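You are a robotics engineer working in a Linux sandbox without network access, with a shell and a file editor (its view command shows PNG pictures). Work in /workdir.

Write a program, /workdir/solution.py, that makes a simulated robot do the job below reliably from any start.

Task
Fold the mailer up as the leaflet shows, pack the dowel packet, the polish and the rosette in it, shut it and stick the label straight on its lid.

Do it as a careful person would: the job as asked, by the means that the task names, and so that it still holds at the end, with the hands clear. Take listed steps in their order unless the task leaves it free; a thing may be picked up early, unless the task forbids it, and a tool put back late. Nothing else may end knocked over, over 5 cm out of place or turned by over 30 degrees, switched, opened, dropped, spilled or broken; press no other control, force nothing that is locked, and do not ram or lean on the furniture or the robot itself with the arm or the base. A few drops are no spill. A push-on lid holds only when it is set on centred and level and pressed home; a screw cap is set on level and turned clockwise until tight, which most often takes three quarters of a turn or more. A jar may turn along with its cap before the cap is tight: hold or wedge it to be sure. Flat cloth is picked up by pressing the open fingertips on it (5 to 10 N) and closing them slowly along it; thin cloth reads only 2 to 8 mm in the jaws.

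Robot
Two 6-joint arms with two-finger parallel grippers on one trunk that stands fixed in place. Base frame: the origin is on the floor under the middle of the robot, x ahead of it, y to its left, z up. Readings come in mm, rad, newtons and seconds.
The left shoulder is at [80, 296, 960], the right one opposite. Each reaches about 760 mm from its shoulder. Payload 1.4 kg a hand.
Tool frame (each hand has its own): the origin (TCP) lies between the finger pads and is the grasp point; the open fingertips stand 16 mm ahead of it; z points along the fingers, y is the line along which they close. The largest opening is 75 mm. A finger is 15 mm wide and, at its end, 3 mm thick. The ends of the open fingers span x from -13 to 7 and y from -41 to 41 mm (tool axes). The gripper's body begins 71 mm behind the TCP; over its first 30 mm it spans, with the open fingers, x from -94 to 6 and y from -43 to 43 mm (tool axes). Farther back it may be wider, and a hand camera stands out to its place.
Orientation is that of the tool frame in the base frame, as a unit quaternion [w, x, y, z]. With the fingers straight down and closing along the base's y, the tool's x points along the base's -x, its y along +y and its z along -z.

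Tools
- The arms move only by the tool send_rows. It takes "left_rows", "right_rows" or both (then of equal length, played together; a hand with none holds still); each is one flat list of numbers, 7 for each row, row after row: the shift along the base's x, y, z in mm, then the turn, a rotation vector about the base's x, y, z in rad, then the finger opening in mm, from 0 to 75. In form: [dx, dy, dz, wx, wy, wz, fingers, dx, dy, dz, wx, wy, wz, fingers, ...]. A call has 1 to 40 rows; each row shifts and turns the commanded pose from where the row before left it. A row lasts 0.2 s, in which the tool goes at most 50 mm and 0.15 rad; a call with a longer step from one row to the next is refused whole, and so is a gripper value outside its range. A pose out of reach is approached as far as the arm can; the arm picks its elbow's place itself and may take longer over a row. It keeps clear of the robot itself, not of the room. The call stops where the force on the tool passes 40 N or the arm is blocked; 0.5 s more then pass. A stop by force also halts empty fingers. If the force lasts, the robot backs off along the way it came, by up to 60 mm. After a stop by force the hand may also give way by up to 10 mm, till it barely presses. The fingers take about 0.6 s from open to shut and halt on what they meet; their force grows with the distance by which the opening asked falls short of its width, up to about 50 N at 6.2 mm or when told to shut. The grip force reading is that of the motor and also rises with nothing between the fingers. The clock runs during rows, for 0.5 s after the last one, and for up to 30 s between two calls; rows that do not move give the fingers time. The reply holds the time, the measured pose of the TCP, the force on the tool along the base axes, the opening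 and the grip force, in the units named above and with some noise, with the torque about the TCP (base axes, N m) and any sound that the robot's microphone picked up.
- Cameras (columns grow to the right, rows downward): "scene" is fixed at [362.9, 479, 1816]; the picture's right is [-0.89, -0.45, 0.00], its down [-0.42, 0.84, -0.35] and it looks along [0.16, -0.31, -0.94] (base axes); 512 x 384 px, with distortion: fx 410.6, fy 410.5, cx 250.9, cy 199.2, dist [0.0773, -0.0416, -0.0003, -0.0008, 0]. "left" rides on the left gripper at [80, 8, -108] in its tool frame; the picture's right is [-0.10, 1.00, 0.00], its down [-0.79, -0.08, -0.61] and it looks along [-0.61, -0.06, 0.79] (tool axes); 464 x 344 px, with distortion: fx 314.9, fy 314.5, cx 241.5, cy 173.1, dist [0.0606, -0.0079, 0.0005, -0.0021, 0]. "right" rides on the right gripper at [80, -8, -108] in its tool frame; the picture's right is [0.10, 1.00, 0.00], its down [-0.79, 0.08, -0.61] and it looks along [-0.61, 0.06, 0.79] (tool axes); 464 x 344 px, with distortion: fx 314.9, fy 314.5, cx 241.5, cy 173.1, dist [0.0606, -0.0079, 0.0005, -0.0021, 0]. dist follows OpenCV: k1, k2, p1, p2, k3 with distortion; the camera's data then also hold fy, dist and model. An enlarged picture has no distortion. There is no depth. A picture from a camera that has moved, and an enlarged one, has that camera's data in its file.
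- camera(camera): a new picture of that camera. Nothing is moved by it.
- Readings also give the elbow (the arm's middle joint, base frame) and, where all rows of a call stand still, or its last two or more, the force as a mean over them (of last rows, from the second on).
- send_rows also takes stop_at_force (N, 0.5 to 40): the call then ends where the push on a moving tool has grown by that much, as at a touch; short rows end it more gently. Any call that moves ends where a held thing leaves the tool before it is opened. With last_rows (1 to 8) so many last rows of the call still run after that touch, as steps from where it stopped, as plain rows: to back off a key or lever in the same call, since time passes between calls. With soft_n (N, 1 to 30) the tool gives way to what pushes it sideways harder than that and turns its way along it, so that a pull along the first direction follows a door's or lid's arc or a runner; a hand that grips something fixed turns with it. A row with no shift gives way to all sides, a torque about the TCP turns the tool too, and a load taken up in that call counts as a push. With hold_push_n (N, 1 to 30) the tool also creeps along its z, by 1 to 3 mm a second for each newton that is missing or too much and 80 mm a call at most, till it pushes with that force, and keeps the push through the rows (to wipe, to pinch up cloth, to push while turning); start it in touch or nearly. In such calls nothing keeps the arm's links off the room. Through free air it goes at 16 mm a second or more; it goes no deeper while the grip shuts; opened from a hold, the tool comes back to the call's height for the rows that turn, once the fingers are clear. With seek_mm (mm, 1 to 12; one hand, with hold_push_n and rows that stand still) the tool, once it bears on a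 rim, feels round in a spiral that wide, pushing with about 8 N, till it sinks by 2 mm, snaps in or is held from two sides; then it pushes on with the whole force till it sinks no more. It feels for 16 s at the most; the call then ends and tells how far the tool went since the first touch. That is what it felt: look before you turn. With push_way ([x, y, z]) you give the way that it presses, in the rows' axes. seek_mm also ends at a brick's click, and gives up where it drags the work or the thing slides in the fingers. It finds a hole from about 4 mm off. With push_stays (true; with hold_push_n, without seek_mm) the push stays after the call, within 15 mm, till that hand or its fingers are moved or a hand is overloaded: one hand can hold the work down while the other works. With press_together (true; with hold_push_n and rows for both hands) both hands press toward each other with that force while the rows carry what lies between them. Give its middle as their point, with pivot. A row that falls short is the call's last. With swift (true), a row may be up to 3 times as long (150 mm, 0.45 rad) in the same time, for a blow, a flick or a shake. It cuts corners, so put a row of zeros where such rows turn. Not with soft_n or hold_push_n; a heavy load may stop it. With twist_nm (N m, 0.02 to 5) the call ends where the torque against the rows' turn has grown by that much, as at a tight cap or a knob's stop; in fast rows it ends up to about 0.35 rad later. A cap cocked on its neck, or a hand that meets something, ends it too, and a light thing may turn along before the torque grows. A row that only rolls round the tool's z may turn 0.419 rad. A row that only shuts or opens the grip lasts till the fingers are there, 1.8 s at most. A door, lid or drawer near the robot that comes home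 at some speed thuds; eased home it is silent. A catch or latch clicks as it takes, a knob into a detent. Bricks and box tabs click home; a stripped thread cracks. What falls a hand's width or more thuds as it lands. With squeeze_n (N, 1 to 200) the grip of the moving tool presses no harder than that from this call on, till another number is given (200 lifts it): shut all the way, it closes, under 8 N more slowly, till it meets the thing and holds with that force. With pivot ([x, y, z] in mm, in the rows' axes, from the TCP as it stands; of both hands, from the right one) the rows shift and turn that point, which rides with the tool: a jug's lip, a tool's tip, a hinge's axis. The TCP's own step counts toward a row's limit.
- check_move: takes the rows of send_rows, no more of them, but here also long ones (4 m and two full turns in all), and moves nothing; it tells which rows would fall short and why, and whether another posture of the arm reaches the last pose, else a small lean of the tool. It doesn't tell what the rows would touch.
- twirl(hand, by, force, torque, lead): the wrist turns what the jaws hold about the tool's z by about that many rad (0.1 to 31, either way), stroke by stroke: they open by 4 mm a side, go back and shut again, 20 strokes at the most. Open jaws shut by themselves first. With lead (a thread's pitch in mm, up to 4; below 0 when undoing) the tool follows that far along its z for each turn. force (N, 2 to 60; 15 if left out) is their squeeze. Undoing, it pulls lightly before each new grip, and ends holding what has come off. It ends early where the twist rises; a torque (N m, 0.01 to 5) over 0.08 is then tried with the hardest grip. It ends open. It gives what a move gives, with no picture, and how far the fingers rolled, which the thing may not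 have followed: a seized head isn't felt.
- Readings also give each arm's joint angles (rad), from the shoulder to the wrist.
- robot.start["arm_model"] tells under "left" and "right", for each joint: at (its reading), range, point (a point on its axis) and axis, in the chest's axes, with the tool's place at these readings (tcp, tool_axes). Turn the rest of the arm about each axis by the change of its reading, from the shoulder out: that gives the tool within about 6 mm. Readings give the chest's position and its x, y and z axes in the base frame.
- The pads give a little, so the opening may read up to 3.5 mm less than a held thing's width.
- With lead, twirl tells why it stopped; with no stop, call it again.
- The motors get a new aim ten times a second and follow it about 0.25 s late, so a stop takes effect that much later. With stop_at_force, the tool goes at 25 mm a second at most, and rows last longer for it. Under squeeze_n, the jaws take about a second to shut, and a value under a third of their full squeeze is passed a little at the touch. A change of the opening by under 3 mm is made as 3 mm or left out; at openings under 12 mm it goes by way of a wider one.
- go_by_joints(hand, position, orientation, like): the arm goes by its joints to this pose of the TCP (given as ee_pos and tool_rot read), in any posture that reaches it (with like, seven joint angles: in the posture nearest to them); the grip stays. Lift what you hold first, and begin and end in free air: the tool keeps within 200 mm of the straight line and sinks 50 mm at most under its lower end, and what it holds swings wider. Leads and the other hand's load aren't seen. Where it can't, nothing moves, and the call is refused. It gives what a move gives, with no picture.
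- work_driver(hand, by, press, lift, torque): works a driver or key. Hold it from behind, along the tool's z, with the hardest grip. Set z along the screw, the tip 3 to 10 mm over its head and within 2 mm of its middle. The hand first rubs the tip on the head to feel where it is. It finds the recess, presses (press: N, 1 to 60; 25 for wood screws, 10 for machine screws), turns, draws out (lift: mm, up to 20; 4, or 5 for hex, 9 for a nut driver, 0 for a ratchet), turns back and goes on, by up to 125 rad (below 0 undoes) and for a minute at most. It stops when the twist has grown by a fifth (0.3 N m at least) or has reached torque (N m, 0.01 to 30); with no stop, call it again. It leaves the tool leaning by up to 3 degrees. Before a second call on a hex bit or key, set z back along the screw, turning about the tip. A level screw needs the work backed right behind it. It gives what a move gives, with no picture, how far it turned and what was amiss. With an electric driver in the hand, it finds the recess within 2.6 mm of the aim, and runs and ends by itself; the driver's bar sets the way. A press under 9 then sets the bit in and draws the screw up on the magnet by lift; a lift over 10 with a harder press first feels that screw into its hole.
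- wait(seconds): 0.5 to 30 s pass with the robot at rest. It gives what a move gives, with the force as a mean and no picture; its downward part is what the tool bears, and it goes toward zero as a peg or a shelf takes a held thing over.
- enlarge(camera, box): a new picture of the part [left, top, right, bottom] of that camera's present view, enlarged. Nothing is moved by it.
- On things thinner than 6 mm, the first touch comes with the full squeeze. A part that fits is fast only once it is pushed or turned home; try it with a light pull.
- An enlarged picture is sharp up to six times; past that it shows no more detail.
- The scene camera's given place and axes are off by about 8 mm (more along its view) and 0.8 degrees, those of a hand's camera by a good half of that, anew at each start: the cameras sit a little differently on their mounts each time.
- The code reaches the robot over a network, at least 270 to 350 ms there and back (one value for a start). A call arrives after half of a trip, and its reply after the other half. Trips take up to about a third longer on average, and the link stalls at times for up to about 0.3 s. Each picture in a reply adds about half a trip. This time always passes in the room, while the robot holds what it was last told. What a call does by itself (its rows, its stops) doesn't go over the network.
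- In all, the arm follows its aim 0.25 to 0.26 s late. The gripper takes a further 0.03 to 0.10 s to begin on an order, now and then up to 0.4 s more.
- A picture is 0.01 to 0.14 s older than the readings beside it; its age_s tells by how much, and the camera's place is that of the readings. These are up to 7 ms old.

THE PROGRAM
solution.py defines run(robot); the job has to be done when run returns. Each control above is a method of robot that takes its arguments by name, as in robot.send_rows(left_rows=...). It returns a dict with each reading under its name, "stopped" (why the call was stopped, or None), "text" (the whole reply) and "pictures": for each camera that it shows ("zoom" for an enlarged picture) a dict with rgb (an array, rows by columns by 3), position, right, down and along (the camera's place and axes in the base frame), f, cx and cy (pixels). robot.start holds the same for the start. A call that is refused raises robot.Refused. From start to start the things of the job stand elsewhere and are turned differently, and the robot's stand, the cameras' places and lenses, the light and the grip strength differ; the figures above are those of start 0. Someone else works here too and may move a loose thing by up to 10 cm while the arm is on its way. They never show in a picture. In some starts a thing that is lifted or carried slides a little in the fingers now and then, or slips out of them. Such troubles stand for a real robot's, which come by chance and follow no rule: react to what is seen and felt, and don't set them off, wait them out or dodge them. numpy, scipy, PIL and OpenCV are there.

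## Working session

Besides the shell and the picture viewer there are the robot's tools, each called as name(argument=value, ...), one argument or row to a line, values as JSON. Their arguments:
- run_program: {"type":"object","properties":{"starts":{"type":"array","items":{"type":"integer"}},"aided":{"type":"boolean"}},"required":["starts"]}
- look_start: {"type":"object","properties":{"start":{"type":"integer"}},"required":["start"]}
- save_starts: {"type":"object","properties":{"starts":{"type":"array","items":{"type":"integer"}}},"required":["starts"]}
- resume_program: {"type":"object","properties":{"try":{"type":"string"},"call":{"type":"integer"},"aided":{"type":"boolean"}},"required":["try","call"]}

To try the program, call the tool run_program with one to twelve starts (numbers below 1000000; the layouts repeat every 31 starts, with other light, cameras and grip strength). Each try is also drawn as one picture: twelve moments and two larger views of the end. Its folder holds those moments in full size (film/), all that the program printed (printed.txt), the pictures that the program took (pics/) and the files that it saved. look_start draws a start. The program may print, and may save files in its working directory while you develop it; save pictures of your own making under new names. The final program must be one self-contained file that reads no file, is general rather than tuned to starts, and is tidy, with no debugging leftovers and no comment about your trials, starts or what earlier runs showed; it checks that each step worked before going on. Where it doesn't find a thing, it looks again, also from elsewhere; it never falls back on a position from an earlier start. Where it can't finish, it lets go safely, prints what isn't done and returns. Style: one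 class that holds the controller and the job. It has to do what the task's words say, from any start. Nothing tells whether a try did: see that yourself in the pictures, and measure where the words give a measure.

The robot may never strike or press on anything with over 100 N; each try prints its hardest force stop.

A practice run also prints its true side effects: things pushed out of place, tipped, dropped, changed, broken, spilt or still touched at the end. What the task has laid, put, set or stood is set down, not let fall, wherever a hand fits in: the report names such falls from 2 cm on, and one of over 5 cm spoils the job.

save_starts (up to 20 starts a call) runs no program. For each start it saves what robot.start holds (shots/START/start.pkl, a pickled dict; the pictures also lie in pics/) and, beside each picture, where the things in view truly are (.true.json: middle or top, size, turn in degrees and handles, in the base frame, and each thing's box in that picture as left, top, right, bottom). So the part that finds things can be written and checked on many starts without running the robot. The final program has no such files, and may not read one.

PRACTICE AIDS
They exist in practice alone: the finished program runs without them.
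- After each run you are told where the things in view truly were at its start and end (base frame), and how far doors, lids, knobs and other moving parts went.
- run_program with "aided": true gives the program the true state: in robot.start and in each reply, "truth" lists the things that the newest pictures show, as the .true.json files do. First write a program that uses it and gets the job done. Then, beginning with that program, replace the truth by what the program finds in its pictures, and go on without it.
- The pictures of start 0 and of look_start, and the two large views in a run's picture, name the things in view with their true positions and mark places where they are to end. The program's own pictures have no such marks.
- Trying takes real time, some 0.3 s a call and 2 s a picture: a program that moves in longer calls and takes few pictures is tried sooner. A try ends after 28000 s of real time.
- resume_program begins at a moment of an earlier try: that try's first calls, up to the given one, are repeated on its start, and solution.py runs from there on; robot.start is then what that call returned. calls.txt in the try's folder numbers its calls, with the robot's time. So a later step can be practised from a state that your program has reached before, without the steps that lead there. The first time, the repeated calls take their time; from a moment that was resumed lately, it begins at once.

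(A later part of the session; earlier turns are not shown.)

```bash
cd /workdir; cat dev/src/30_vision.py dev/src/40_find.py
```

```text
    # ---------------------------------------------------------------- pictures

    def camera_pose(self, hand, q, fix=None):
        fix = self.fix[hand] if fix is None else fix
        tip, R, _ = self.true_pose(hand, q, fix)
        place, axes = self.mount[hand]
        return tip + R @ (place + fix[12:15] - TIP), R @ axes @ exp(fix[15:18])

    def scene_pose(self, fix=None):
        fix = self.scene_fix if fix is None else fix
        return self.lens["scene"]["position"] + fix[:3], camera_axes(self.lens["scene"]) @ exp(fix[3:])

    def look(self, hand=None, box=None):
        """A picture of a hand's camera or the scene's, with its calibrated pose and the parts that the robot hides."""
        name = hand or "scene"
        if box is None:
            pic = self.call("camera", camera=name)["pictures"][name]
        else:
            pic = self.call("enlarge", camera=name, box=[int(v) for v in box])["pictures"]["zoom"]
        pic["hand"], pic["q"] = hand, hand and self.links(hand)
        pic["at"], pic["R"] = self.camera_pose(hand, pic["q"]) if hand else self.scene_pose()
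        pic["hidden"] = self.robot_mask(pic)
        rgb = cv2.GaussianBlur(pic["rgb"].astype(np.float32), (0, 0), 0.7)
        pic["warmth"], pic["light"] = 1.25 * rgb[..., 0] - rgb[..., 2], 100 * np.log(rgb.mean(2) + 20)
        return pic

    def zoom(self, point, width):
        """An enlarged scene picture that spans about this many mm round a point."""
        lens, (at, R) = self.lens["scene"], self.scene_pose()
        size = np.array(lens["rgb"].shape[1::-1])
        half = size * np.clip(width * lens["f"] / np.linalg.norm(point - at) / size[0], 1 / 6, 1) / 2
        middle = np.clip(pixel((point - at) @ R, lens), half, size - half)
        return self.look(box=[*(middle - half), *(middle + half)])

    def robot_mask(self, pic):
        mask, own = np.zeros(pic["rgb"].shape[:2], np.uint8), pic["hand"]
        if own:
            fix, (place, axes) = self.fix[own], self.mount[own]
            profile = [(-8, 3, 17), (-28, 7, -11), (-53, 19, -41), (-92, 27, -58), (-92, 27, -65)]
            for s, pair in product((1, -1), zip(profile, profile[1:])):
                corners = [(x, s * (self.width(own) / 2 + y), z) for back, thick, z in pair
                           for x in (6, back) for y in (0, thick)]
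                uv = pixel((corners - place - fix[12:15]) @ axes @ exp(fix[15:18]), pic)
                cv2.fillConvexPoly(mask, cv2.convexHull(uv.astype(np.int32)), 1)
            mask[int(pic["cy"] + 0.37 * pic["f"]):] = 1
            mask = cv2.dilate(mask, disc(7 if own in self.apex else 15))
        for hand in SIDES.keys() - {own}:
            d = (self.balls(hand, self.links(hand), self.width(hand)) - pic["at"]) @ pic["R"]
            for point, radius in zip(d, RADII + 6):
                if point[2] > 0.5 * np.linalg.norm(point):
                    size = pic["f"] * radius * np.linalg.norm(point) / point[2] ** 2
                    cv2.circle(mask, tuple(int(v) for v in pixel(point, pic)), int(size), 1, -1)
        return mask

    def outline(self, pic, eye, R, frames):
        """The card's edges in view: panels, points, pixels, ways out in the picture, and whether no card is behind."""
        index, points, normals, faces = [], [], [], np.zeros((len(NAMES), 3))
        for name, (axes, shift) in frames.items():
            rim, side = PANELS[name]["rim"], np.sign((eye - shift) @ axes[:, 2] - CARD / 2)
            index.append(np.full(len(rim), NAMES.index(name)))
            points.append((rim + side * CARD / 2 * Z) @ axes.T + shift)
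            normals.append(PANELS[name]["normals"] @ axes.T)
            faces[NAMES.index(name)] = side * axes[:, 2]
        index, P, N = np.concatenate(index), np.concatenate(points), np.concatenate(normals)
        d = (P - eye) @ R
        uv = pixel(d, pic)
        k = (d[:, 2] > 30) & (dot(unit(eye - P), faces[index]) > 0.12) & (sample(pic["hidden"], uv, 1) == 0)
        index, P, N, d, uv = index[k], P[k], N[k], d[k], uv[k]
        inside = cast(eye, P - N - eye, frames)[0]
        behind, far = cast(eye, P + 1.2 * N - eye, frames)
        apart = (dot(faces[index], faces[behind]) < 0.9) | ((far - 1) * d[:, 2] > 8)
        k = (inside == index) & ((behind < 0) | apart & ((far - 1) * d[:, 2] > -4))
        along = pixel(d + 0.5 * cross(N, faces[index]) @ R, pic) - uv
        out = unit(along[:, ::-1] * [1, -1] + 1e-9)
        out *= np.sign(dot(pixel(d + 0.5 * N @ R, pic) - uv, out))[:, None]
        return index[k], P[k], uv[k], out[k], behind[k] < 0

    def steps(self, pic, uv, out, bare, reach):
        """How strong an edge the picture shows at each offset across the expected ones."""
        offsets = np.arange(-reach - 1, reach + 1.01, 0.5)
        across = uv[:, None] + offsets[:, None] * out[:, None]
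        warmth, light = sample(pic["warmth"], across, np.nan), sample(pic["light"], across, np.nan)
        step = np.where(bare[:, None], warmth[:, :-4] - warmth[:, 4:], 0.6 * np.abs(light[:, :-4] - light[:, 4:]))
        return offsets[2:-2], np.nan_to_num(step) * (sample(pic["hidden"], across[:, 2:-2], 1) == 0)

    def fit_edges(self, pic, camera, shift=(0, 0), hinges=None, reaches=(12, 8, 5, 3, 2, 2), without=()):
        """Fit the camera's pose, the mailer's place and some folds to a picture, each within its given spread."""
        hinges = hinges or {}
        spread = np.r_[np.repeat(camera, 3), shift[0], shift[0], shift[1], list(hinges.values())] + 1e-6
        x = np.zeros(len(spread))

        def state():
            place = self.place + x[6:9]
            angles = {**self.angles, **{name: self.angles[name] + a for name, a in zip(hinges, x[9:])}}
            M, origin = box_frame(place)
            return place, angles, (pic["at"] + pic["R"] @ x[:3] - origin) @ M, M.T @ pic["R"] @ exp(x[3:6])

        for reach in reaches:
            place, angles, eye, R = state()
            frames = {name: frame for name, frame in panel_frames(angles).items()
                      if not set(PANELS[name]["chain"]) & set(without)}
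            index, P, uv, out, bare = self.outline(pic, eye, R, frames)
            offsets, step = self.steps(pic, uv, out, bare, reach)
            j = np.argmax(step * np.exp(-0.5 * (offsets / reach) ** 2), 1).clip(1, len(offsets) - 2)
            a, b, c = (step[np.arange(len(j)), j + i] for i in (-1, 0, 1))
            found = b > np.where(bare, 10, 4)
            if found.sum() < 15:
                return None
            offset = offsets[j] + 0.5 * np.clip(0.5 * (a - c) / np.minimum(a - 2 * b + c, -1e-3), -1, 1)
            d = (P - eye) @ R
            moves = [-axis for axis in (X, Y, Z)] + [-cross(axis, d) for axis in (X, Y, Z)]
            moves += [*(box_frame(place)[0][:2] @ R), np.radians(cross(Z, P)) @ R]
            for name in hinges:
                (axes, t), rides = frames[name], np.array([name in PANELS[other]["chain"] for other in NAMES])
                swing = cross(axes @ PANELS[name]["axis"], P - axes @ PANELS[name]["hinge"] - t)
                moves.append(np.radians(swing) @ R * rides[index, None])
            J = np.stack([dot(pixel(d + 1e-5 * move, pic) - uv, out) / 1e-5 for move in moves], 1)
            change = np.zeros(len(x))
            for _ in range(6):
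                e = offset - J @ change
                w = found * np.where(bare, 0.25, 0.1) / (1 + (e / max(0.4, reach / 5)) ** 2) / max(0.5, reach / 3) ** 2
                H = J.T @ (J * w[:, None])
                change = np.linalg.solve(H + np.diag(spread ** -2), J.T @ (w * offset) - x * spread ** -2)
            x += change
        place, angles, eye, R = state()
        return dict(place=place, angles=angles, eye=eye, R=R, H=H, panel=index, bare=bare,
                    spread=np.sqrt(np.diag(np.linalg.inv(H + np.diag(spread ** -2)))),
                    hit=found & (np.abs(offset - J @ change) < np.maximum(1, 0.6 * pic["f"] / d[:, 2])))

    # ---------------------------------------------------------------- calibration

    def sight(self, pic):
        """Add a picture of the flat blank to the calibration's data."""
        fit = self.fit_edges(pic, (20, 0.08), reaches=(30, 20, 12, 8, 5, 3, 2, 2))
        if fit is None or fit["hit"].sum() < max(50, (0.7 if pic["hand"] else 0.4) * len(fit["hit"])):
            return False
        slack = np.repeat((0.5, 0.002) if pic["hand"] else (0.1, 1e-4), 3)
        spread = np.linalg.inv(fit["H"][:6, :6] + np.diag(np.repeat((1e-3, 10.0), 3))) + np.diag(slack ** 2)
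        self.sightings.append(dict(hand=pic["hand"], q=pic["q"], eye=fit["eye"], R=fit["R"],
                                   weight=np.linalg.cholesky(np.linalg.inv(spread)).T))
        return True

    def find_apexes(self, hand, pics):
        """The two fingertips' pixels, from pictures in which card lies behind them."""
        image = np.max([pic["warmth"] for pic in pics], 0)
        place, axes = self.mount[hand]
        found = []
        for s in (1, -1):
            point = vec(4, s * (self.width(hand) / 2 + 1.3), 16)
            u, v = pixel((point - place) @ axes, self.lens[hand]).astype(int)
            patch = cv2.resize(image[v - 30:v + 40, u - 30:u + 30], None, fx=4, fy=4, interpolation=cv2.INTER_CUBIC)
            dark = (patch < np.percentile(patch, [3, 60]).mean()).astype(np.uint8)
            _, labels, stats, _ = cv2.connectedComponentsWithStats(dark)
            ys, xs = np.nonzero(labels == 1 + np.argmax(stats[1:, cv2.CC_STAT_AREA]))
            top = ys < ys.min() + 10
            if ys.min() == 0 or np.ptp(xs[top]) > 50:
                return
            found.append((point, vec(u - 30 + (xs[top].mean() + 0.5) / 4 - 0.5, v - 30 + ys.min() / 4 - 0.5)))
        self.apex[hand] = found

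    def calibrate(self):
        """Fit both arms' errors, the cameras' mounts and the blank's place to all sightings."""
        n = len(ARM_ERRORS)
        scale = np.r_[ARM_ERRORS, ARM_ERRORS, [9.0] * 3, [0.012] * 3, 100, 100, 30]
        usual = np.r_[ARM_USUAL, ARM_USUAL, np.zeros(6), self.place]

        def split(y):
            x = usual + y * scale
            return {"left": x[:n], "right": x[n:2 * n]}, x[2 * n:-3], x[-3:]

        def misfit(y):
            fixes, scene_fix, place = split(y)
            (M, origin), out = box_frame(place), [y]
            for s in self.sightings:
                at, R = self.camera_pose(s["hand"], s["q"], fixes[s["hand"]]) if s["hand"] else self.scene_pose(scene_fix)
                e = s["weight"] @ np.r_[((at - origin) @ M - s["eye"]) @ s["R"], log(s["R"].T @ M.T @ R)]
                out.append(e / (1 + e @ e / 30) ** 0.25)
            for hand, found in self.apex.items():
                for point, uv in found:
                    d = (point - self.mount[hand][0] - fixes[hand][12:15]) @ self.mount[hand][1] @ exp(fixes[hand][15:18])
                    out.append((pixel(d, self.lens[hand]) - uv) / 0.4)
            return np.concatenate(out)

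        start = (np.r_[self.fix["left"], self.fix["right"], self.scene_fix, self.place] - usual) / scale
        fit = least_squares(misfit, start, max_nfev=8, xtol=1e-3, ftol=1e-3)
        self.fix, self.scene_fix, self.place = split(fit.x)
        return fit.cost

    def views(self, hand, middle, half, heights, count=6000):
        """Random postures with the fingertips over a part of the table: joint angles, camera places and axes."""
        swing, lean, roll = self.rng.uniform((0, 0, -180), (360, 50, 180), (count, 3)).T
        Rs = Rotation.from_euler("ZYZ", np.c_[swing, lean, roll], degrees=True).as_matrix() @ DOWN
        tips = self.rng.uniform((*(middle[:2] - half), TABLE + heights[0]), (*(middle[:2] + half), TABLE + heights[1]),
                                (count, 3))
        q, slack = self.solve(hand, tips, Rs)
        k = np.flatnonzero(slack > 0.2)
        k = k[self.gaps(self.balls(hand, q[k], self.grip[hand]), *self.surroundings(hand)).min(1) > 35]
        return q[k], tips[k] + Rs[k] @ (self.mount[hand][0] - TIP), Rs[k] @ self.mount[hand][1]

    def in_view(self, hand, points, eyes, Rs):
        """Which points fall into the part of the picture that is free of the fingers, for each of the views."""
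        lens = self.lens[hand]
        d = (points - eyes[:, None]) @ Rs
        uv = pixel(d, lens)
        return (d[..., 2] > 60) & (uv > 10).all(-1) & (uv < (2 * lens["cx"] - 20, 1.1 * lens["cy"])).all(-1)

    def survey(self, hand, count=10):
        """Photograph the flat blank from varied postures of this hand, and calibrate."""
        M, origin = box_frame(self.place)
        rim = np.concatenate([panel["rim"][::3] for panel in PANELS.values()]) @ M.T + origin
        q, eyes, Rs = self.views(hand, origin + 50 * M[:, 1], 300, (90, 170), 20000)
        seen = self.in_view(hand, rim, eyes, Rs) & (np.linalg.norm(rim - eyes[:, None], axis=-1) < 480)
        shares = seen.mean(1) * (Rs[:, 2, 2] < -0.6)
        k = np.flatnonzero(shares > min(0.3, 0.5 * shares.max()))[:8 * count]
        if len(k) < count:
            raise Failure(f"the {hand} camera cannot see the blank")
        q, scale, chosen = q[k], vec(2, 2, 1, 1, 1, 0.6), [np.argmax(shares[k])]
        while len(chosen) < count:
            chosen.append(np.argmax(cdist(q * scale, q[chosen] * scale).min(1)))
        pics, good = [], 0
        while chosen:
            nearest = min(chosen, key=lambda i: np.abs(q[i] - self.aim[hand]).max()) if pics else chosen[0]
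            chosen.remove(nearest)
            self.travel(hand, q[nearest], 75)
            pics.append(self.look(hand))
            good += self.sight(pics[-1])
            if len(pics) in (1, 3):
                self.calibrate()
        self.find_apexes(hand, pics)
        cost = self.calibrate()
        return good, cost

    # ---------------------------------------------------------------- finding things

    def tints(self, pic):
        """How much lighter, redder and yellower than the table each pixel is."""
        tone = np.log(cv2.GaussianBlur(pic["rgb"].astype(np.float32), (0, 0), 0.7) + 12)
        zone = GRID[::4, ::4]
        zone = zone[(np.abs(zone[..., 0] - max(self.edge, 330) - 170) < 160) & (np.abs(zone[..., 1] - 100) < 500)]
        uv = project(zone, pic)
        u, v = uv[(sample(pic["hidden"], uv, 1) == 0) & ((zone - pic["at"]) @ pic["R"][:, 2] > 50)].astype(int).T
        tones = tone[v, u] if len(u) > 20 else tone[pic["hidden"] == 0]
        r, g, b = np.moveaxis(tone - np.median(tones[tones.mean(1) <= np.percentile(tones.mean(1), 60)], 0), -1, 0)
        return (r + g + b) / 3, r - g, g - b

    def find_blank(self, pic, yaws=range(-180, 180, 4)):
        """The mailer's place, by its shape among all that is coloured like card."""
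        _, red, yellow = self.tints(pic)
        card = np.clip(np.minimum(red / 0.08, yellow / 0.12), 0, 1) - 0.5
        view = sample(card * (pic["hidden"] == 0), project(GRID, pic)).astype(np.float32)
        points, best = card_points(self.angles) - BALANCE, (-1, None)
        sight = (MIDDLE if self.place is None else box_frame(self.place)[1]) - pic["at"]
        for yaw in yaws:
            shape, turned = np.zeros((161, 161), np.uint8), points @ turn(Z, yaw).T
            shape[tuple(np.round(80 + (turned - np.outer(turned[:, 2], sight / sight[2]))[:, :2] / CELL).astype(int).T)] = 1
            shape = cv2.morphologyEx(shape, cv2.MORPH_CLOSE, disc(2))
            kernel = 2.5 * shape - 1.5 * cv2.dilate(shape, disc(5))
            scores = cv2.filter2D(view, -1, kernel / np.abs(kernel).sum(), borderType=cv2.BORDER_CONSTANT)
            if scores.max() > best[0]:
                middle = GRID.reshape(-1, 3)[scores.argmax()] - turn(Z, yaw) @ BALANCE
                best = scores.max(), vec(middle[0], middle[1], yaw)
        return best[1] if best[0] > 0.2 else None

    def card_mask(self, pic):
        M, origin = box_frame(self.place)
        mask = np.zeros(pic["hidden"].shape, np.uint8)
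        for name, (R, t) in panel_frames(self.angles).items():
            points = (PANELS[name]["rim"] @ R.T + t) @ M.T + origin
            points = points[(points - pic["at"]) @ pic["R"][:, 2] > 30]
            if len(points) > 2:
                cv2.fillConvexPoly(mask, hull(project(points, pic)).astype(np.int32), 1)
        return cv2.dilate(mask, disc(int(8 * pic["f"] / np.linalg.norm(origin - pic["at"])) + 1))

    def find_table(self, pic):
        """The table's front edge and its right end: the first long straight steps out from the blank."""
        light, red, yellow = self.tints(pic)
        plain = (np.hypot(red, yellow) < 0.2) & (pic["hidden"] == 0) & (self.card_mask(pic) == 0)
        view = sample(np.where(plain, light, np.nan), project(GRID, pic), np.nan)

        def first_step(rows, start):
            steps = np.ma.masked_invalid(rows[:-3] - rows[3:])
            sizes = np.where(steps.count(1) > 15, np.ma.median(np.abs(steps), 1).filled(0), 0)[:start]
            found = np.flatnonzero(sizes > 0.12)
            low = max(found[-1] - 5, 0) if len(found) else 0
            return low + np.argmax(sizes[low:low + 6]) + 1.5

        M, origin = box_frame(self.place)
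        row, column = ((origin + M @ BALANCE - GRID[0, 0])[:2] / CELL).astype(int)
        front = first_step(view[:, 110:320], row)
        end = first_step(view[int(front) + 5:int(front) + 130].T, column - 60)
        self.edge, self.end = GRID[0, 0, :2] + CELL * vec(front, end)

    def find_label(self, pic):
        """The label's middle and the heading of its free end, where the barcode is; None if it is not in view."""
        light, red, yellow = self.tints(pic)
        paper = (light > 0.55) & (np.hypot(red, yellow) < 0.2) & (pic["hidden"] == 0)
        best = (12, None)
        for contour in blobs(paper):
            points = hull(on_plane(hull(contour), pic, TABLE + FEEDER[2])[:, :2])
            middle, size, yaw = cv2.minAreaRect(points)
            misfit = np.linalg.norm(np.sort(size) - LABEL) + 50 * (1 - cv2.contourArea(points) / (np.prod(size) + 1))
            if misfit < best[0] and middle[0] > self.edge - 30:
                best = misfit, (vec(*middle, TABLE + FEEDER[2]), yaw + 90 * (size[0] < size[1]))
        if best[1] is None:
            return None
        middle, yaw = best[1]
        strip = block(26 * X, (20, 36, 0))[:, :2]
        ends = [sample(light, project(np.c_[strip, 0 * strip[:, 0]] @ turn(Z, a).T + middle, pic)).mean()
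                for a in (yaw, yaw + 180)]
        return middle, wrap(yaw + 180 * np.argmin(ends))

    def find_things(self, pic):
        """The things to pack that lie on the table in this picture, by their colours and outlines."""
        light, red, yellow = self.tints(pic)
        free = (pic["hidden"] == 0) & (self.card_mask(pic) == 0)
        found = {}
        for contour in blobs(((red + yellow > 0.16) | (light > 0.55)) & free):
            seen, inside = hull(contour), filled(light.shape, contour)
            middle = on_plane(np.argwhere(filled(light.shape, seen)).mean(0)[::-1], pic, TABLE + 9.5)
            coloured = inside & (red + yellow > 0.16)
            if not (self.edge < middle[0] < 850 and middle[1] > self.end and coloured.sum() > 0.3 * inside.sum()):
                continue
            hue = np.degrees(np.arctan2(yellow[coloured].mean(), red[coloured].mean()))
            white = (inside & (light > 0.8) & (red + yellow < 0.35)).sum() / inside.sum()
            name = "polish" if hue < 25 else "dowel packet" if hue > 66 or white > 0.15 else "rosette"
            for yaw in range(0, 180, 3) if THINGS[name][1] else [0]:
                points = block(middle, THINGS[name], yaw)
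                model = hull(project(points, pic))
                shared = cv2.intersectConvexConvex(seen, model)[0]
                match = shared / (cv2.contourArea(seen) + cv2.contourArea(model) - shared)
                if match > found.get(name, {}).get("match", 0.6):
                    found[name] = dict(match=match, middle=middle, yaw=yaw, points=points, hue=hue, white=white)
        return found

    def find_clutter(self, pic):
        """Points over all else that stands on the table; what is large may be as tall as its outline allows."""
        light, red, yellow = self.tints(pic)
        known = self.card_mask(pic) | pic["hidden"]
        for points in [thing["points"] for thing in self.things.values()] + [self.feeder] * (self.feeder is not None):
            known |= cv2.dilate(filled(known.shape, hull(project(points, pic))).astype(np.uint8), disc(3))
        mask = (((np.hypot(red, yellow) > 0.15) | (light > 0.5)) & (known == 0)).astype(np.uint8)
        mask = cv2.morphologyEx(cv2.morphologyEx(mask, cv2.MORPH_CLOSE, disc(2)), cv2.MORPH_OPEN, disc(1))
        view = (sample(mask, project(GRID, pic)) > 0) & (GRID[..., 0] > self.edge + 12) & (GRID[..., 1] > self.end + 12)
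        points = [np.zeros((0, 3))]
        for contour in blobs(view):
            column = GRID[::3, ::3][cv2.dilate(filled(view.shape, contour).astype(np.uint8), disc(1))[::3, ::3] > 0]
            points += [column + 10 * Z, column + 25 * Z]
            for z in range(40, 400, 15) if len(column) > 80 else ():
                column = column[sample(cv2.dilate(mask, disc(3)), project(column + z * Z, pic), 1) > 0]
                points.append(column + z * Z)
        self.clutter = np.concatenate(points)

    def note_label(self, found):
        self.label = found
        self.feeder = block(found[0] - 43 * turn(Z, found[1]) @ X, FEEDER, found[1])
        self.feeder = np.r_[self.feeder, block(found[0], (*LABEL[::-1], 0), found[1]) + FEEDER[2] * Z]
```

```bash
cd /workdir; cat dev/src/45_inspect.py dev/src/50_plan.py dev/src/60_fold.py
```

```text
    # ---------------------------------------------------------------- inspecting the folds

    def likeness(self, pic, angles):
        """How well the mailer, folded so, explains a picture's edges and its card-coloured parts."""
        M, origin = box_frame(self.place)
        eye, R, frames = (pic["at"] - origin) @ M, M.T @ pic["R"], panel_frames(angles)
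        if "card" not in pic:
            uv = np.argwhere(pic["hidden"][::6, ::6] == 0)[:, ::-1] * 6.0
            _, red, yellow = self.tints(pic)
            pic["card"] = rays(uv, pic), sample(np.clip(np.minimum(red / 0.08, yellow / 0.12), 0, 1), uv) - 0.5
        _, _, uv, out, bare = self.outline(pic, eye, R, frames)
        step = self.steps(pic, uv, out, bare, 2)[1].max(1)
        edges = np.clip(step / np.where(bare, 20, 10), 0, 1) - 0.55
        return edges.sum() + 0.6 * pic["card"][1][cast(eye, pic["card"][0] @ M, frames)[0] >= 0].sum()

    def viewpoints(self, names, hands):
        """Hands and postures from which these flaps show their angles well, the best first."""
        M, origin = box_frame(self.place)
        frames, groups = panel_frames(self.angles), {True: [], False: []}
        for name, (R, t) in frames.items():
            rim = PANELS[name]["rim"][::3] @ R.T + t
            groups[bool(set(PANELS[name]["chain"]) & set(names))].append(np.c_[rim, np.tile(R[:, 2], (len(rim), 1))])
        anchor = np.concatenate(groups[False])
        flaps, found = np.concatenate(groups[True] or [anchor]), []
        for hand in hands:
            q, eyes, Rs = self.views(hand, origin + M @ flaps[:, :3].mean(0), 260, (70, 240), 8000)
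            eyes, Rs = (eyes - origin) @ M, M.T @ Rs
            sights = flaps[:, :3] - eyes[:, None]
            facing = np.abs(dot(unit(sights), flaps[:, 3:]))
            worth = self.in_view(hand, flaps[:, :3], eyes, Rs) * np.interp(facing, (0.2, 0.4, 0.75, 1), (0, 1, 1, 0.3))
            worth *= np.interp(np.linalg.norm(sights, axis=-1), (250, 500), (1, 0.4))
            worth *= (0.3 + np.minimum(self.in_view(hand, anchor[:, :3], eyes, Rs).mean(1), 0.7))[:, None]
            other = self.balls(OTHER[hand], self.links(OTHER[hand]), self.width(OTHER[hand]))
            for i in np.argsort(-worth.mean(1))[:25]:
                lines = (eyes[i] + np.multiply.outer(np.linspace(0.2, 1, 9), sights[i])) @ M.T + origin
                clear = (cdist(lines.reshape(-1, 3), other) > RADII + 10).all(1).reshape(9, -1).all(0)
                clear &= cast(eyes[i], sights[i], frames)[1] > 0.96
                found.append(((worth[i] * clear).mean() - 0.03 * np.abs(q[i] - self.aim[hand]).max(), hand, q[i]))
        return [view[1:] for view in sorted(found, key=lambda view: -view[0])]

    def inspect(self, guesses=({},), hands=SIDES):
        """Look at the mailer with a hand's camera; take its place, and its folds from the likeliest of the guesses."""
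        names, tried = list(guesses[0]), []
        for hand, q in self.viewpoints(names, hands):
            if len(tried) == 4 or any(hand == h and np.abs(q - done).max() < 0.4 for h, done in tried):
                continue
            try:
                self.travel(hand, q)
            except Failure:
                continue
            tried.append((hand, q))
            if self.judge(self.look(hand), guesses):
                return
            if len(tried) == 2:
                self.find_again()
        raise Failure("the mailer cannot be made out")

    def judge(self, pic, guesses):
        before, names = (self.place, self.angles), list(guesses[0])
        loose = {name: 1.5 for name, angle in self.angles.items() if abs(angle) > 3}
        fit = self.fit_edges(pic, (0.4, 0.002), (6, 2), reaches=(20, 12, 8, 5, 3, 2), without=names)
        if fit is not None and fit["hit"].mean() > 0.4:
            self.place = fit["place"]
        self.angles = max(({**self.angles, **guess} for guess in guesses), key=lambda angles: self.likeness(pic, angles))
        fit = self.fit_edges(pic, (0.4, 0.002), (3, 1), {**loose, **dict.fromkeys(names, 6)}, reaches=(8, 5, 3, 2, 2))
        if fit is not None:
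            flaps = np.isin(fit["panel"], [i for i, n in enumerate(NAMES) if set(PANELS[n]["chain"]) & set(names)])
            self.note("judge", fit["hit"].mean() * 100, len(fit["hit"]), fit["hit"][flaps].sum(), flaps.sum())
            if fit["hit"].mean() > 0.55 and (not names or fit["hit"][flaps].sum() > max(8, 0.5 * flaps.sum())):
                self.place, self.angles = fit["place"], fit["angles"]
                return True
        self.place, self.angles = before
        return False

    def find_again(self):
        """Search the scene picture for the mailer, which is not where it was."""
        self.park(*SIDES)
        pic, start = self.zoom(box_frame(self.place)[1], 800), self.place
        found = self.find_blank(pic, np.arange(-40, 41, 4) + start[2])
        if found is not None:
            self.place = found
            fit = self.fit_edges(pic, (0, 0), (15, 5))
            self.place = fit["place"] if fit is not None and fit["hit"].mean() > 0.4 else start

    # ---------------------------------------------------------------- planning

    def lay_out(self, angles, script, choices, spots=(), held=None):
        """All the ways of a piece of work, one for each (drawback, settings), and all holds for the other hand.

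        Spots are (x, y, z, drawback) where the card may be held down, for the first so many stops."""
        ways = [script(*settings) for _, *settings in choices]
        cards = [card_points({**angles, **s["folds"]}) for s in ways[0]]
        work = dict(ways=ways, cards=[cKDTree(card) for card in cards], held=held, holds=None,
                    cost=np.array([choice[0] for choice in choices], float),
                    **{key: np.array([[s[key] for s in way] for way in ways], float) for key in ("tip", "R", "opening")})
        if len(spots):
            rng = np.random.default_rng(1)
            swing, lean, roll = rng.uniform((0, 0, -180), (360, 58, 180), (1500, 3)).T
            Rs = Rotation.from_euler("ZYZ", np.c_[swing, lean, roll], degrees=True).as_matrix() @ DOWN
            spots = np.array(spots, float)[rng.integers(len(spots), size=len(Rs))]
            holds = dict(tip=np.stack([spots[:, :3], spots[:, :3] + 10 * Z - 35 * Rs[..., 2]], 1),
                         R=np.stack([Rs, Rs], 1), opening=np.zeros((len(Rs), 2)), cost=lean / 12 + spots[:, 3])
            swept = cKDTree(np.concatenate(cards[:held]))
            balls = holds["tip"][:, :, None] + (HAND[:, :3] @ Rs.transpose(0, 2, 1))[:, None]
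            gap = swept.query(balls, distance_upper_bound=80)[0] - CARD / 2 + TOUCH[:len(HAND)] - HAND[:, 4]
            work["holds"] = {key: value[gap.min((1, 2)) > 4] for key, value in holds.items()}
            work["holds"]["cards"] = [swept, swept]
        return work

    def rate(self, hand, options, place, room):
        """The options that this hand can do at a place: their numbers, their room to spare and the arm's balls."""
        M, origin = box_frame(place)
        q, slack = self.solve(hand, origin + options["tip"] @ M.T, M @ options["R"])
        k = np.flatnonzero(slack.min(1) > 0.07)
        balls = self.balls(hand, q[k], options["opening"][k])
        spare = 80 * slack[k].min(1)
        for i, card in enumerate(options["cards"]):
            spare = np.minimum(spare, self.gaps(balls[:, i], room, card, place, touch=TOUCH).min(1))
        return k[spare > 3], spare[spare > 3], balls[spare > 3]

    def choose(self, work, place, room, hands=SIDES):
        """The best hand, way and hold for a piece of work at a place, or None."""
        holds, best, (M, origin) = work["holds"], None, box_frame(place)
        for hand in hands:
            k, spare, balls = self.rate(hand, work, place, room)
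            if len(k) and holds:
                j, free, others = self.rate(OTHER[hand], holds, place, room)
                free = np.minimum(free, origin[0] + holds["tip"][j, 0] @ M[0] - self.edge - 5)
                if not len(j):
                    continue
                first = np.argsort(holds["cost"][j] - np.minimum(free, 15))[:120]
                j, free, others = j[first], free[first], others[first]
            for i in np.argsort(work["cost"][k] - np.minimum(spare, 15))[:8]:
                plan = dict(hand=hand, way=work["ways"][k[i]], hold=None, held=work["held"],
                            score=min(spare[i], 15) - work["cost"][k[i]])
                if best and plan["score"] < best["score"]:
                    break
                if holds:
                    path = balls[i, :work["held"]]
                    apart = cdist(others[:, 0].reshape(-1, 3), path.reshape(-1, 3)) - np.tile(RADII, len(path))
                    apart = np.minimum((apart.min(1).reshape(len(j), -1) - RADII).min(1) - 10, free)
                    scores = np.where(apart > 3, np.minimum(apart, 15) - 15 - holds["cost"][j], -np.inf)
                    plan["hold"] = holds["tip"][j[scores.argmax()]], holds["R"][j[scores.argmax()], 0]
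                    plan["score"] += scores.max()
                if plan["score"] > (best["score"] if best else -np.inf):
                    best = plan
        return best

    def handles(self):
        """Grips by which the mailer can be slid: the spread fingers in the flat front wall's notch, or that wall."""
        if self.angles["front wall"] < 30:
            tip = vec(0, -104, 0)
            return [stop(tip, turn(Y, lean) @ pusher(X, 0, tilt, flip), 14) for flip in SIDES.values()
                    for tilt, lean in ((-3, 0), (-15, 0), (-3, 6), (-3, -6))]
        return [stop(vec(x, -51.6, 36), turn(Y, lean) @ pusher(Y, 0, 0, flip), 24) for flip in SIDES.values()
                for x, lean in ((-30, 0), (30, 25), (-30, -25))]

    def routes(self):
        """All places to which the mailer can be slid, what that costs, and a function that gives the legs there."""
        axes = [self.place[i] + step * np.arange(np.floor((low - self.place[i]) / step), (high - self.place[i]) / step + 1)
                for i, (low, high, step) in enumerate([(self.edge - 20, 580, 15), (-130, 440, 15)])]
        axes.append(self.place[2] + 7.5 * np.arange(48))
        cells = np.stack(np.meshgrid(*axes, indexing="ij"), -1)
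        shape, cells = cells.shape[:3], cells.reshape(-1, 3)
        start = np.abs(cells - self.place).sum(1).argmin()
        Ms, origins = Rotation.from_euler("z", cells[:, 2:], degrees=True).as_matrix(), cells * [1, 1, 0] + TABLE * Z

        card, points = card_points(self.angles), self.obstacles()
        balance = Ms[:, 0] @ card.mean(0) + origins[:, 0] - self.edge
        clearance = np.minimum(balance - 20, 30)
        for low, high in ((0, 35), (35, 85), (85, 300)):
            free = np.ones(GRID.shape[:2], bool)
            index = np.round((points[points[:, 2] >= TABLE + low - 5, :2] - GRID[0, 0, :2]) / CELL).astype(int)
            free[tuple(index[((index >= 0) & (index < free.shape)).all(1)].T)] = False
            free[0, 0], free[GRID[..., 0] < 168 * (low > 80)] = False, False
            distance = CELL * distance_transform_edt(free)
            part = card[(card[:, 2] >= low) & (card[:, 2] < high)]
            for point in part[np.unique(np.round(part[:, :2] / 14), axis=0, return_index=True)[1]]:
                index = np.round((Ms[:, :2] @ point + origins[:, :2] - GRID[0, 0, :2]) / CELL).astype(int)
                clearance = np.minimum(clearance, distance[tuple(index.clip(0, np.array(free.shape) - 1).T)] - 4)
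        valid = np.flatnonzero(clearance >= min(10, clearance[start] - 2))

        modes, room, edges = list(product(SIDES, self.handles())), cKDTree(points), []
        size, number = len(cells), np.arange(len(cells)).reshape(shape)
        for m, (hand, grip) in enumerate(modes, 1):
            q, slack = self.solve(hand, origins[valid] + Ms[valid] @ grip["tip"], Ms[valid] @ grip["R"])
            k = slack > 0.05
            k[k] = self.gaps(self.balls(hand, q[k], grip["opening"]), room, touch=TOUCH).min(1) > 5
            usable = np.zeros(size, bool)
            usable[valid[k]] = True
            here = valid[k]
            edges += [(here, here + m * size, np.full(len(here), 300.0 + m % 4 * 10)), (here + m * size, here, np.ones(len(here)))]
            for step in product((-1, 0, 1), repeat=3):
                there = np.roll(number, step, (0, 1, 2)).ravel()[here]
                ok = usable[there] & (np.abs(cells[there] - cells[here])[:, :2].max(1) < 16) & any(step)
                weight = np.linalg.norm(np.multiply(step, (15, 15, 20))) * (1 + (30 - clearance[there[ok]]) / 10)
                edges.append((here[ok] + m * size, there[ok] + m * size, weight))
        a, b, weight = (np.concatenate(part) for part in zip(*edges))
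        cost, previous = dijkstra(csr_matrix((weight, (a, b)), ((len(modes) + 1) * size,) * 2), indices=start,
                                  return_predecessors=True)
        k = np.flatnonzero(np.isfinite(cost[:size]) & (clearance > 14) & (balance > 50))

        def first_leg(i):
            nodes = [k[i]]
            while nodes[0] != start:
                nodes.insert(0, previous[nodes[0]])
            nodes = np.array(nodes[1:])
            end = np.flatnonzero(nodes < size)[0]
            path = cells[nodes[:end] % size]
            path[:, 2] = np.unwrap(path[:, 2], period=360)
            return *modes[nodes[0] // size - 1], path, end == len(nodes) - 1

        return cells[k], cost[k] + 15 * (30 - clearance[k]), first_leg

    def best_place(self, works, places, costs):
        """The number of the place that suits the first piece of work and as many of the next as can be."""
        pool = self.rng.permutation(len(places))[:2500]
        Ms = Rotation.from_euler("z", places[pool, 2:], degrees=True).as_matrix()
        origins, ease, going = places[pool] * [1, 1, 0] + TABLE * Z, -costs[pool] / 1500, np.ones(len(pool), bool)
        for work in works:
            few, best = self.rng.permutation(len(work["ways"]))[:40], np.zeros(len(pool))
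            tips, Rs = work["tip"][few, 1::3], work["R"][few, 1::3]
            for hand in SIDES:
                slack = self.solve(hand, origins[going, None, None] + np.einsum("pij,wsj->pwsi", Ms[going], tips),
                                   Ms[going, None, None] @ Rs)[1].min(2)
                best[going] = np.maximum(best[going], np.clip(slack - 0.05, 0, 0.2).sum(1))
            going &= best > 0
            ease += going * (2 + np.minimum(best, 2) / 2)
        room, tried, best = cKDTree(self.obstacles()), [], (0, None)
        for i in pool[np.argsort(-ease)]:
            if len(tried) >= (40 if best[0] > 50 * len(works) else 120):
                break
            if any(np.abs(np.r_[places[i, :2] - p[:2], 3 * wrap(places[i, 2] - p[2])]).max() < 25 for p in tried):
                continue
            tried.append(places[i])
            total = -costs[i] / 150
            for n, work in enumerate(works):
                plan = total + 75 * (len(works) - n) > best[0] and self.choose(work, places[i], room)
                if not plan:
                    break
                total += 60 + plan["score"]
            if total > best[0]:
                best = total, i
        self.note("best", best[0], len(works), len(tried))
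        return best[1]

    # ---------------------------------------------------------------- the ways of the fingers

    @staticmethod
    def base_spots(xs=(-60, -30, 0, 30, 60), ys=(-25, 0, 25)):
        return [(x, y, CARD, np.hypot(x, y) / 30) for x, y in product(xs, ys)]

    def scoop_work(self, angles, name):
        """The pad of an open finger catches the far edge of a row of flat panels and lifts them round a crease."""
        panel = PANELS[name]
        push, reach = -panel["out"], 200.1 if name == "back wall" else 108.8

        def script(across, lean, flip):
            R = pusher(push, 5, lean, flip)
            hinge = (panel["hinge"] + across * panel["axis"]) * [1, 1, 0] + flip * 35 * R[:, 1]
            way = [stop(hinge - (reach + 5) * push + height * Z, R, 70) for height in (40, 0)]
            for angle in np.linspace(0, 36, 5):
                tipped = turn(panel["axis"], angle)
                force = tipped @ (3 * push + (angle > 0) * panel["moment"] / reach * Z)
                way.append(stop(hinge - reach * tipped @ push, R, 70, {name: angle}, force))
            return way

        choices = [(abs(lean) / 8, *rest, lean, flip) for *rest, lean, flip in
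                   product((-27, 27), (-24, -12, 0, 12, 24), (1, -1))]
        return self.lay_out(angles, script, choices, self.base_spots())

    def notch_work(self, angles):
        """The fingers spread in the front wall's notch and lift the wall."""
        hinge = PANELS["front wall"]["hinge"]

        def script(share, lean, flip):
            R = turn(Y, lean) @ pusher(X, 0, -2, flip)
            way = [stop(vec(0, -104, height), R) for height in (40, 0)]
            for angle in np.linspace(0, 34, 5):
                tipped = turn(X, -angle)
                grip = hinge + tipped @ (-46 * Y)
                held = turn(X, -share * angle)
                way.append(stop(grip + held @ vec(0, -6.4, -1.5), held @ R, 16, {"front wall": angle},
                                tipped @ Z * min(angle / 8, 1) * PANELS["front wall"]["moment"] / 46))
            return way

        choices = [(10 * (0.8 - share) + abs(lean) / 2, share, lean, flip)
                   for share, lean, flip in product((0.8, 0.5, 0.25), (-6, 0, 6), (1, -1))]
        return self.lay_out(angles, script, choices, self.base_spots(ys=(-15, 0)))

    @staticmethod
    def swing_way(angles, name, face, reach, top, across, tilts, lean, flip):
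        """The shut fingers go under the end of a raised flap and push it round its crease."""
        panel, rest = PANELS[name], angles[name]
        point, way = (panel["hinge"] + across * panel["axis"] + (reach - 13) * panel["out"]) * [1, 1, 0], []
        for angle in np.linspace(max(rest, np.degrees(24 / reach)), top, 8):
            R = pusher(-panel["out"], np.interp(angle, (45, 110), tilts), lean, flip)
            tip, normal = touching({**angles, name: angle}, face, point, R, 0)
            tip[2] = max(tip[2], 3 + 7 * abs(sin(lean)))
            way.append(stop(tip, R, 0, {name: angle}, normal * spring(name, rest, angle) / (reach - 10)))
        first = way[0]
        outside = first["tip"] + np.interp(rest, (15, 60), (26, 14)) * panel["out"] + 14 * max(-cos(rest), 0) * Z
        return [stop(outside + 45 * Z + 8 * panel["out"], first["R"]), stop(outside, first["R"])] + way

    def swing_work(self, angles, name, top):
        face, reach = {"front wall": (name, 52.2), "tuck": (name, 47.7), "back wall": ("lid", 152.4)}[name]
        spots, held = self.base_spots(), None
        if name == "tuck":
            spots = [(x, y, CARD, abs(x) / 30) for x, y in product((-60, -30, 0, 30, 60), (140, 160))]
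            angles = {**angles, "back wall": 0}
        elif name == "front wall":
            spots = self.base_spots(ys=(14, 24))
        elif top > 120:
            spots += [(x, -88, CARD, abs(x) / 40) for x in (-110, -70, -30, 30, 70, 110)]
        if top > 140:
            held = 2 + np.searchsorted(np.linspace(max(angles[name], np.degrees(24 / reach)), top, 8), 132) + 1
        choices = [(abs(lean) / 10 + abs(tilts[0] - 45) / 5, across, tilts, lean, flip) for across, tilts, lean, flip in
                   product((-35, 35), ((45, 45), (45, 20), (35, 5)), (-35, -15, 0, 15, 35), (1, -1))]
        return self.lay_out(angles, lambda *settings: self.swing_way(angles, name, face, reach, top, *settings),
                            choices, spots, held)

    def pinch_work(self, angles, name, top):
        """One finger sweeps an ear or a wing round, and the two then pinch it toward the panel that it hangs on."""
        panel, rest = PANELS[name], angles[name]
        axes, shift = panel_frames(angles)[panel["parent"]]
        out, inward, hinge = axes @ panel["out"], axes[:, 2], axes @ panel["hinge"] + shift
        up = cross(out, inward) * np.sign(cross(out, inward)[2])
        point = vec(panel["hinge"][0], {"front wall": -78, "back wall": 78, "lid": 150}[panel["parent"]], 0)
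        point += 29 * panel["out"]

        def script(slope, skew, flip):
            R = turn(up, skew) @ tool_axes(-out * cos(slope) - up * sin(slope), flip * inward)
            way = []
            for angle in np.r_[np.linspace(min(rest, 100), 125, 6), (125 + top) / 2, top]:
                if angle > 100:
                    R = tool_axes(-out * cos(slope) - up * sin(slope), flip * inward)
                pad, normal = touching({**angles, name: angle}, name, point, R, flip)
                opening = (pad - hinge) @ inward + CARD / 2 + np.interp(angle, (0, 90, 125), (45, 12, 0))
                force = normal * spring(name, rest, angle) / 33
                force -= (angle >= 125) * inward * (force @ inward)
                way.append(stop(pad - flip * opening / 2 * R[:, 1], R, opening, {name: angle}, force))
            first = way[0]
            outside = first["tip"] + 12 * (out * sin(rest) - inward * cos(rest))
            return [stop(outside - back * first["R"][:, 2], first["R"], first["opening"]) for back in (55, 0)] + way

        choices = [(abs(slope - 45) / 15 + abs(skew) / 8, slope, skew, flip)
                   for slope, skew, flip in product((25, 35, 45, 55, 70, 85), (0,), (1, -1))]
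        spots = self.base_spots() + [(s * x, 0, CARD, 3) for side, s in SIDES.items() for x in (125, 175)
                                     if angles[f"{side} outer wall"] < 4]
        spots += [(s * 89.7, y, 56, 0) for side, s in SIDES.items() for y in (-30, 0) if angles[f"{side} inner wall"] > 80]
        return self.lay_out(angles, script, choices, spots)

    def roll_work(self, angles, side):
        """The fingers raise a side wall, push its inner part over and down, and pinch the double wall together."""
        s, (outer, top, inner) = SIDES[side], (f"{side} {part}" for part in ("outer wall", "wall top", "inner wall"))
        push = -s * X

        def script(across, tilt, lean, flip):
            way = self.swing_way(angles, outer, inner, 108.8, 88, across, (tilt, 0), lean, flip)
            way = way[:3] + way[3::2]
            point, rolled = vec(s * 189, way[-1]["tip"][1], 0), angles[top] + angles[inner]
            for angle in np.linspace(min(rolled, 100), 125, 6):
                folds = {outer: 90, top: min(angle, 90), inner: max(angle - 90, 0)}
                R = pusher(push, 12, lean, flip)
                pad, normal = touching({**angles, **folds}, inner, point, R, flip)
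                opening = np.interp(angle, (0, 90, 125), (40, 56, 44))
                way.append(stop(pad - flip * opening / 2 * R[:, 1], R, opening, folds,
                                normal * spring(top, rolled / 2, max(angle, rolled + 5)) / 38))
            for angle, opening, x, z in ((60, 30, 81, 20), (90, 14, 89, 17)):
                way.append(stop(vec(s * x, point[1], z), pusher(push, 0, lean, flip), opening, {**folds, inner: angle}))
            return way

        choices = [(abs(lean) / 10 + (45 - tilt) / 5, s * y, tilt, lean, flip) for y, tilt, lean, flip in
                   product((-12, 0, 12), (45, 35), (-30, -15, 0, 15, 30), (1, -1))]
        return self.lay_out(angles, script, choices, self.base_spots(-s * vec(20, 40, 60)))
```

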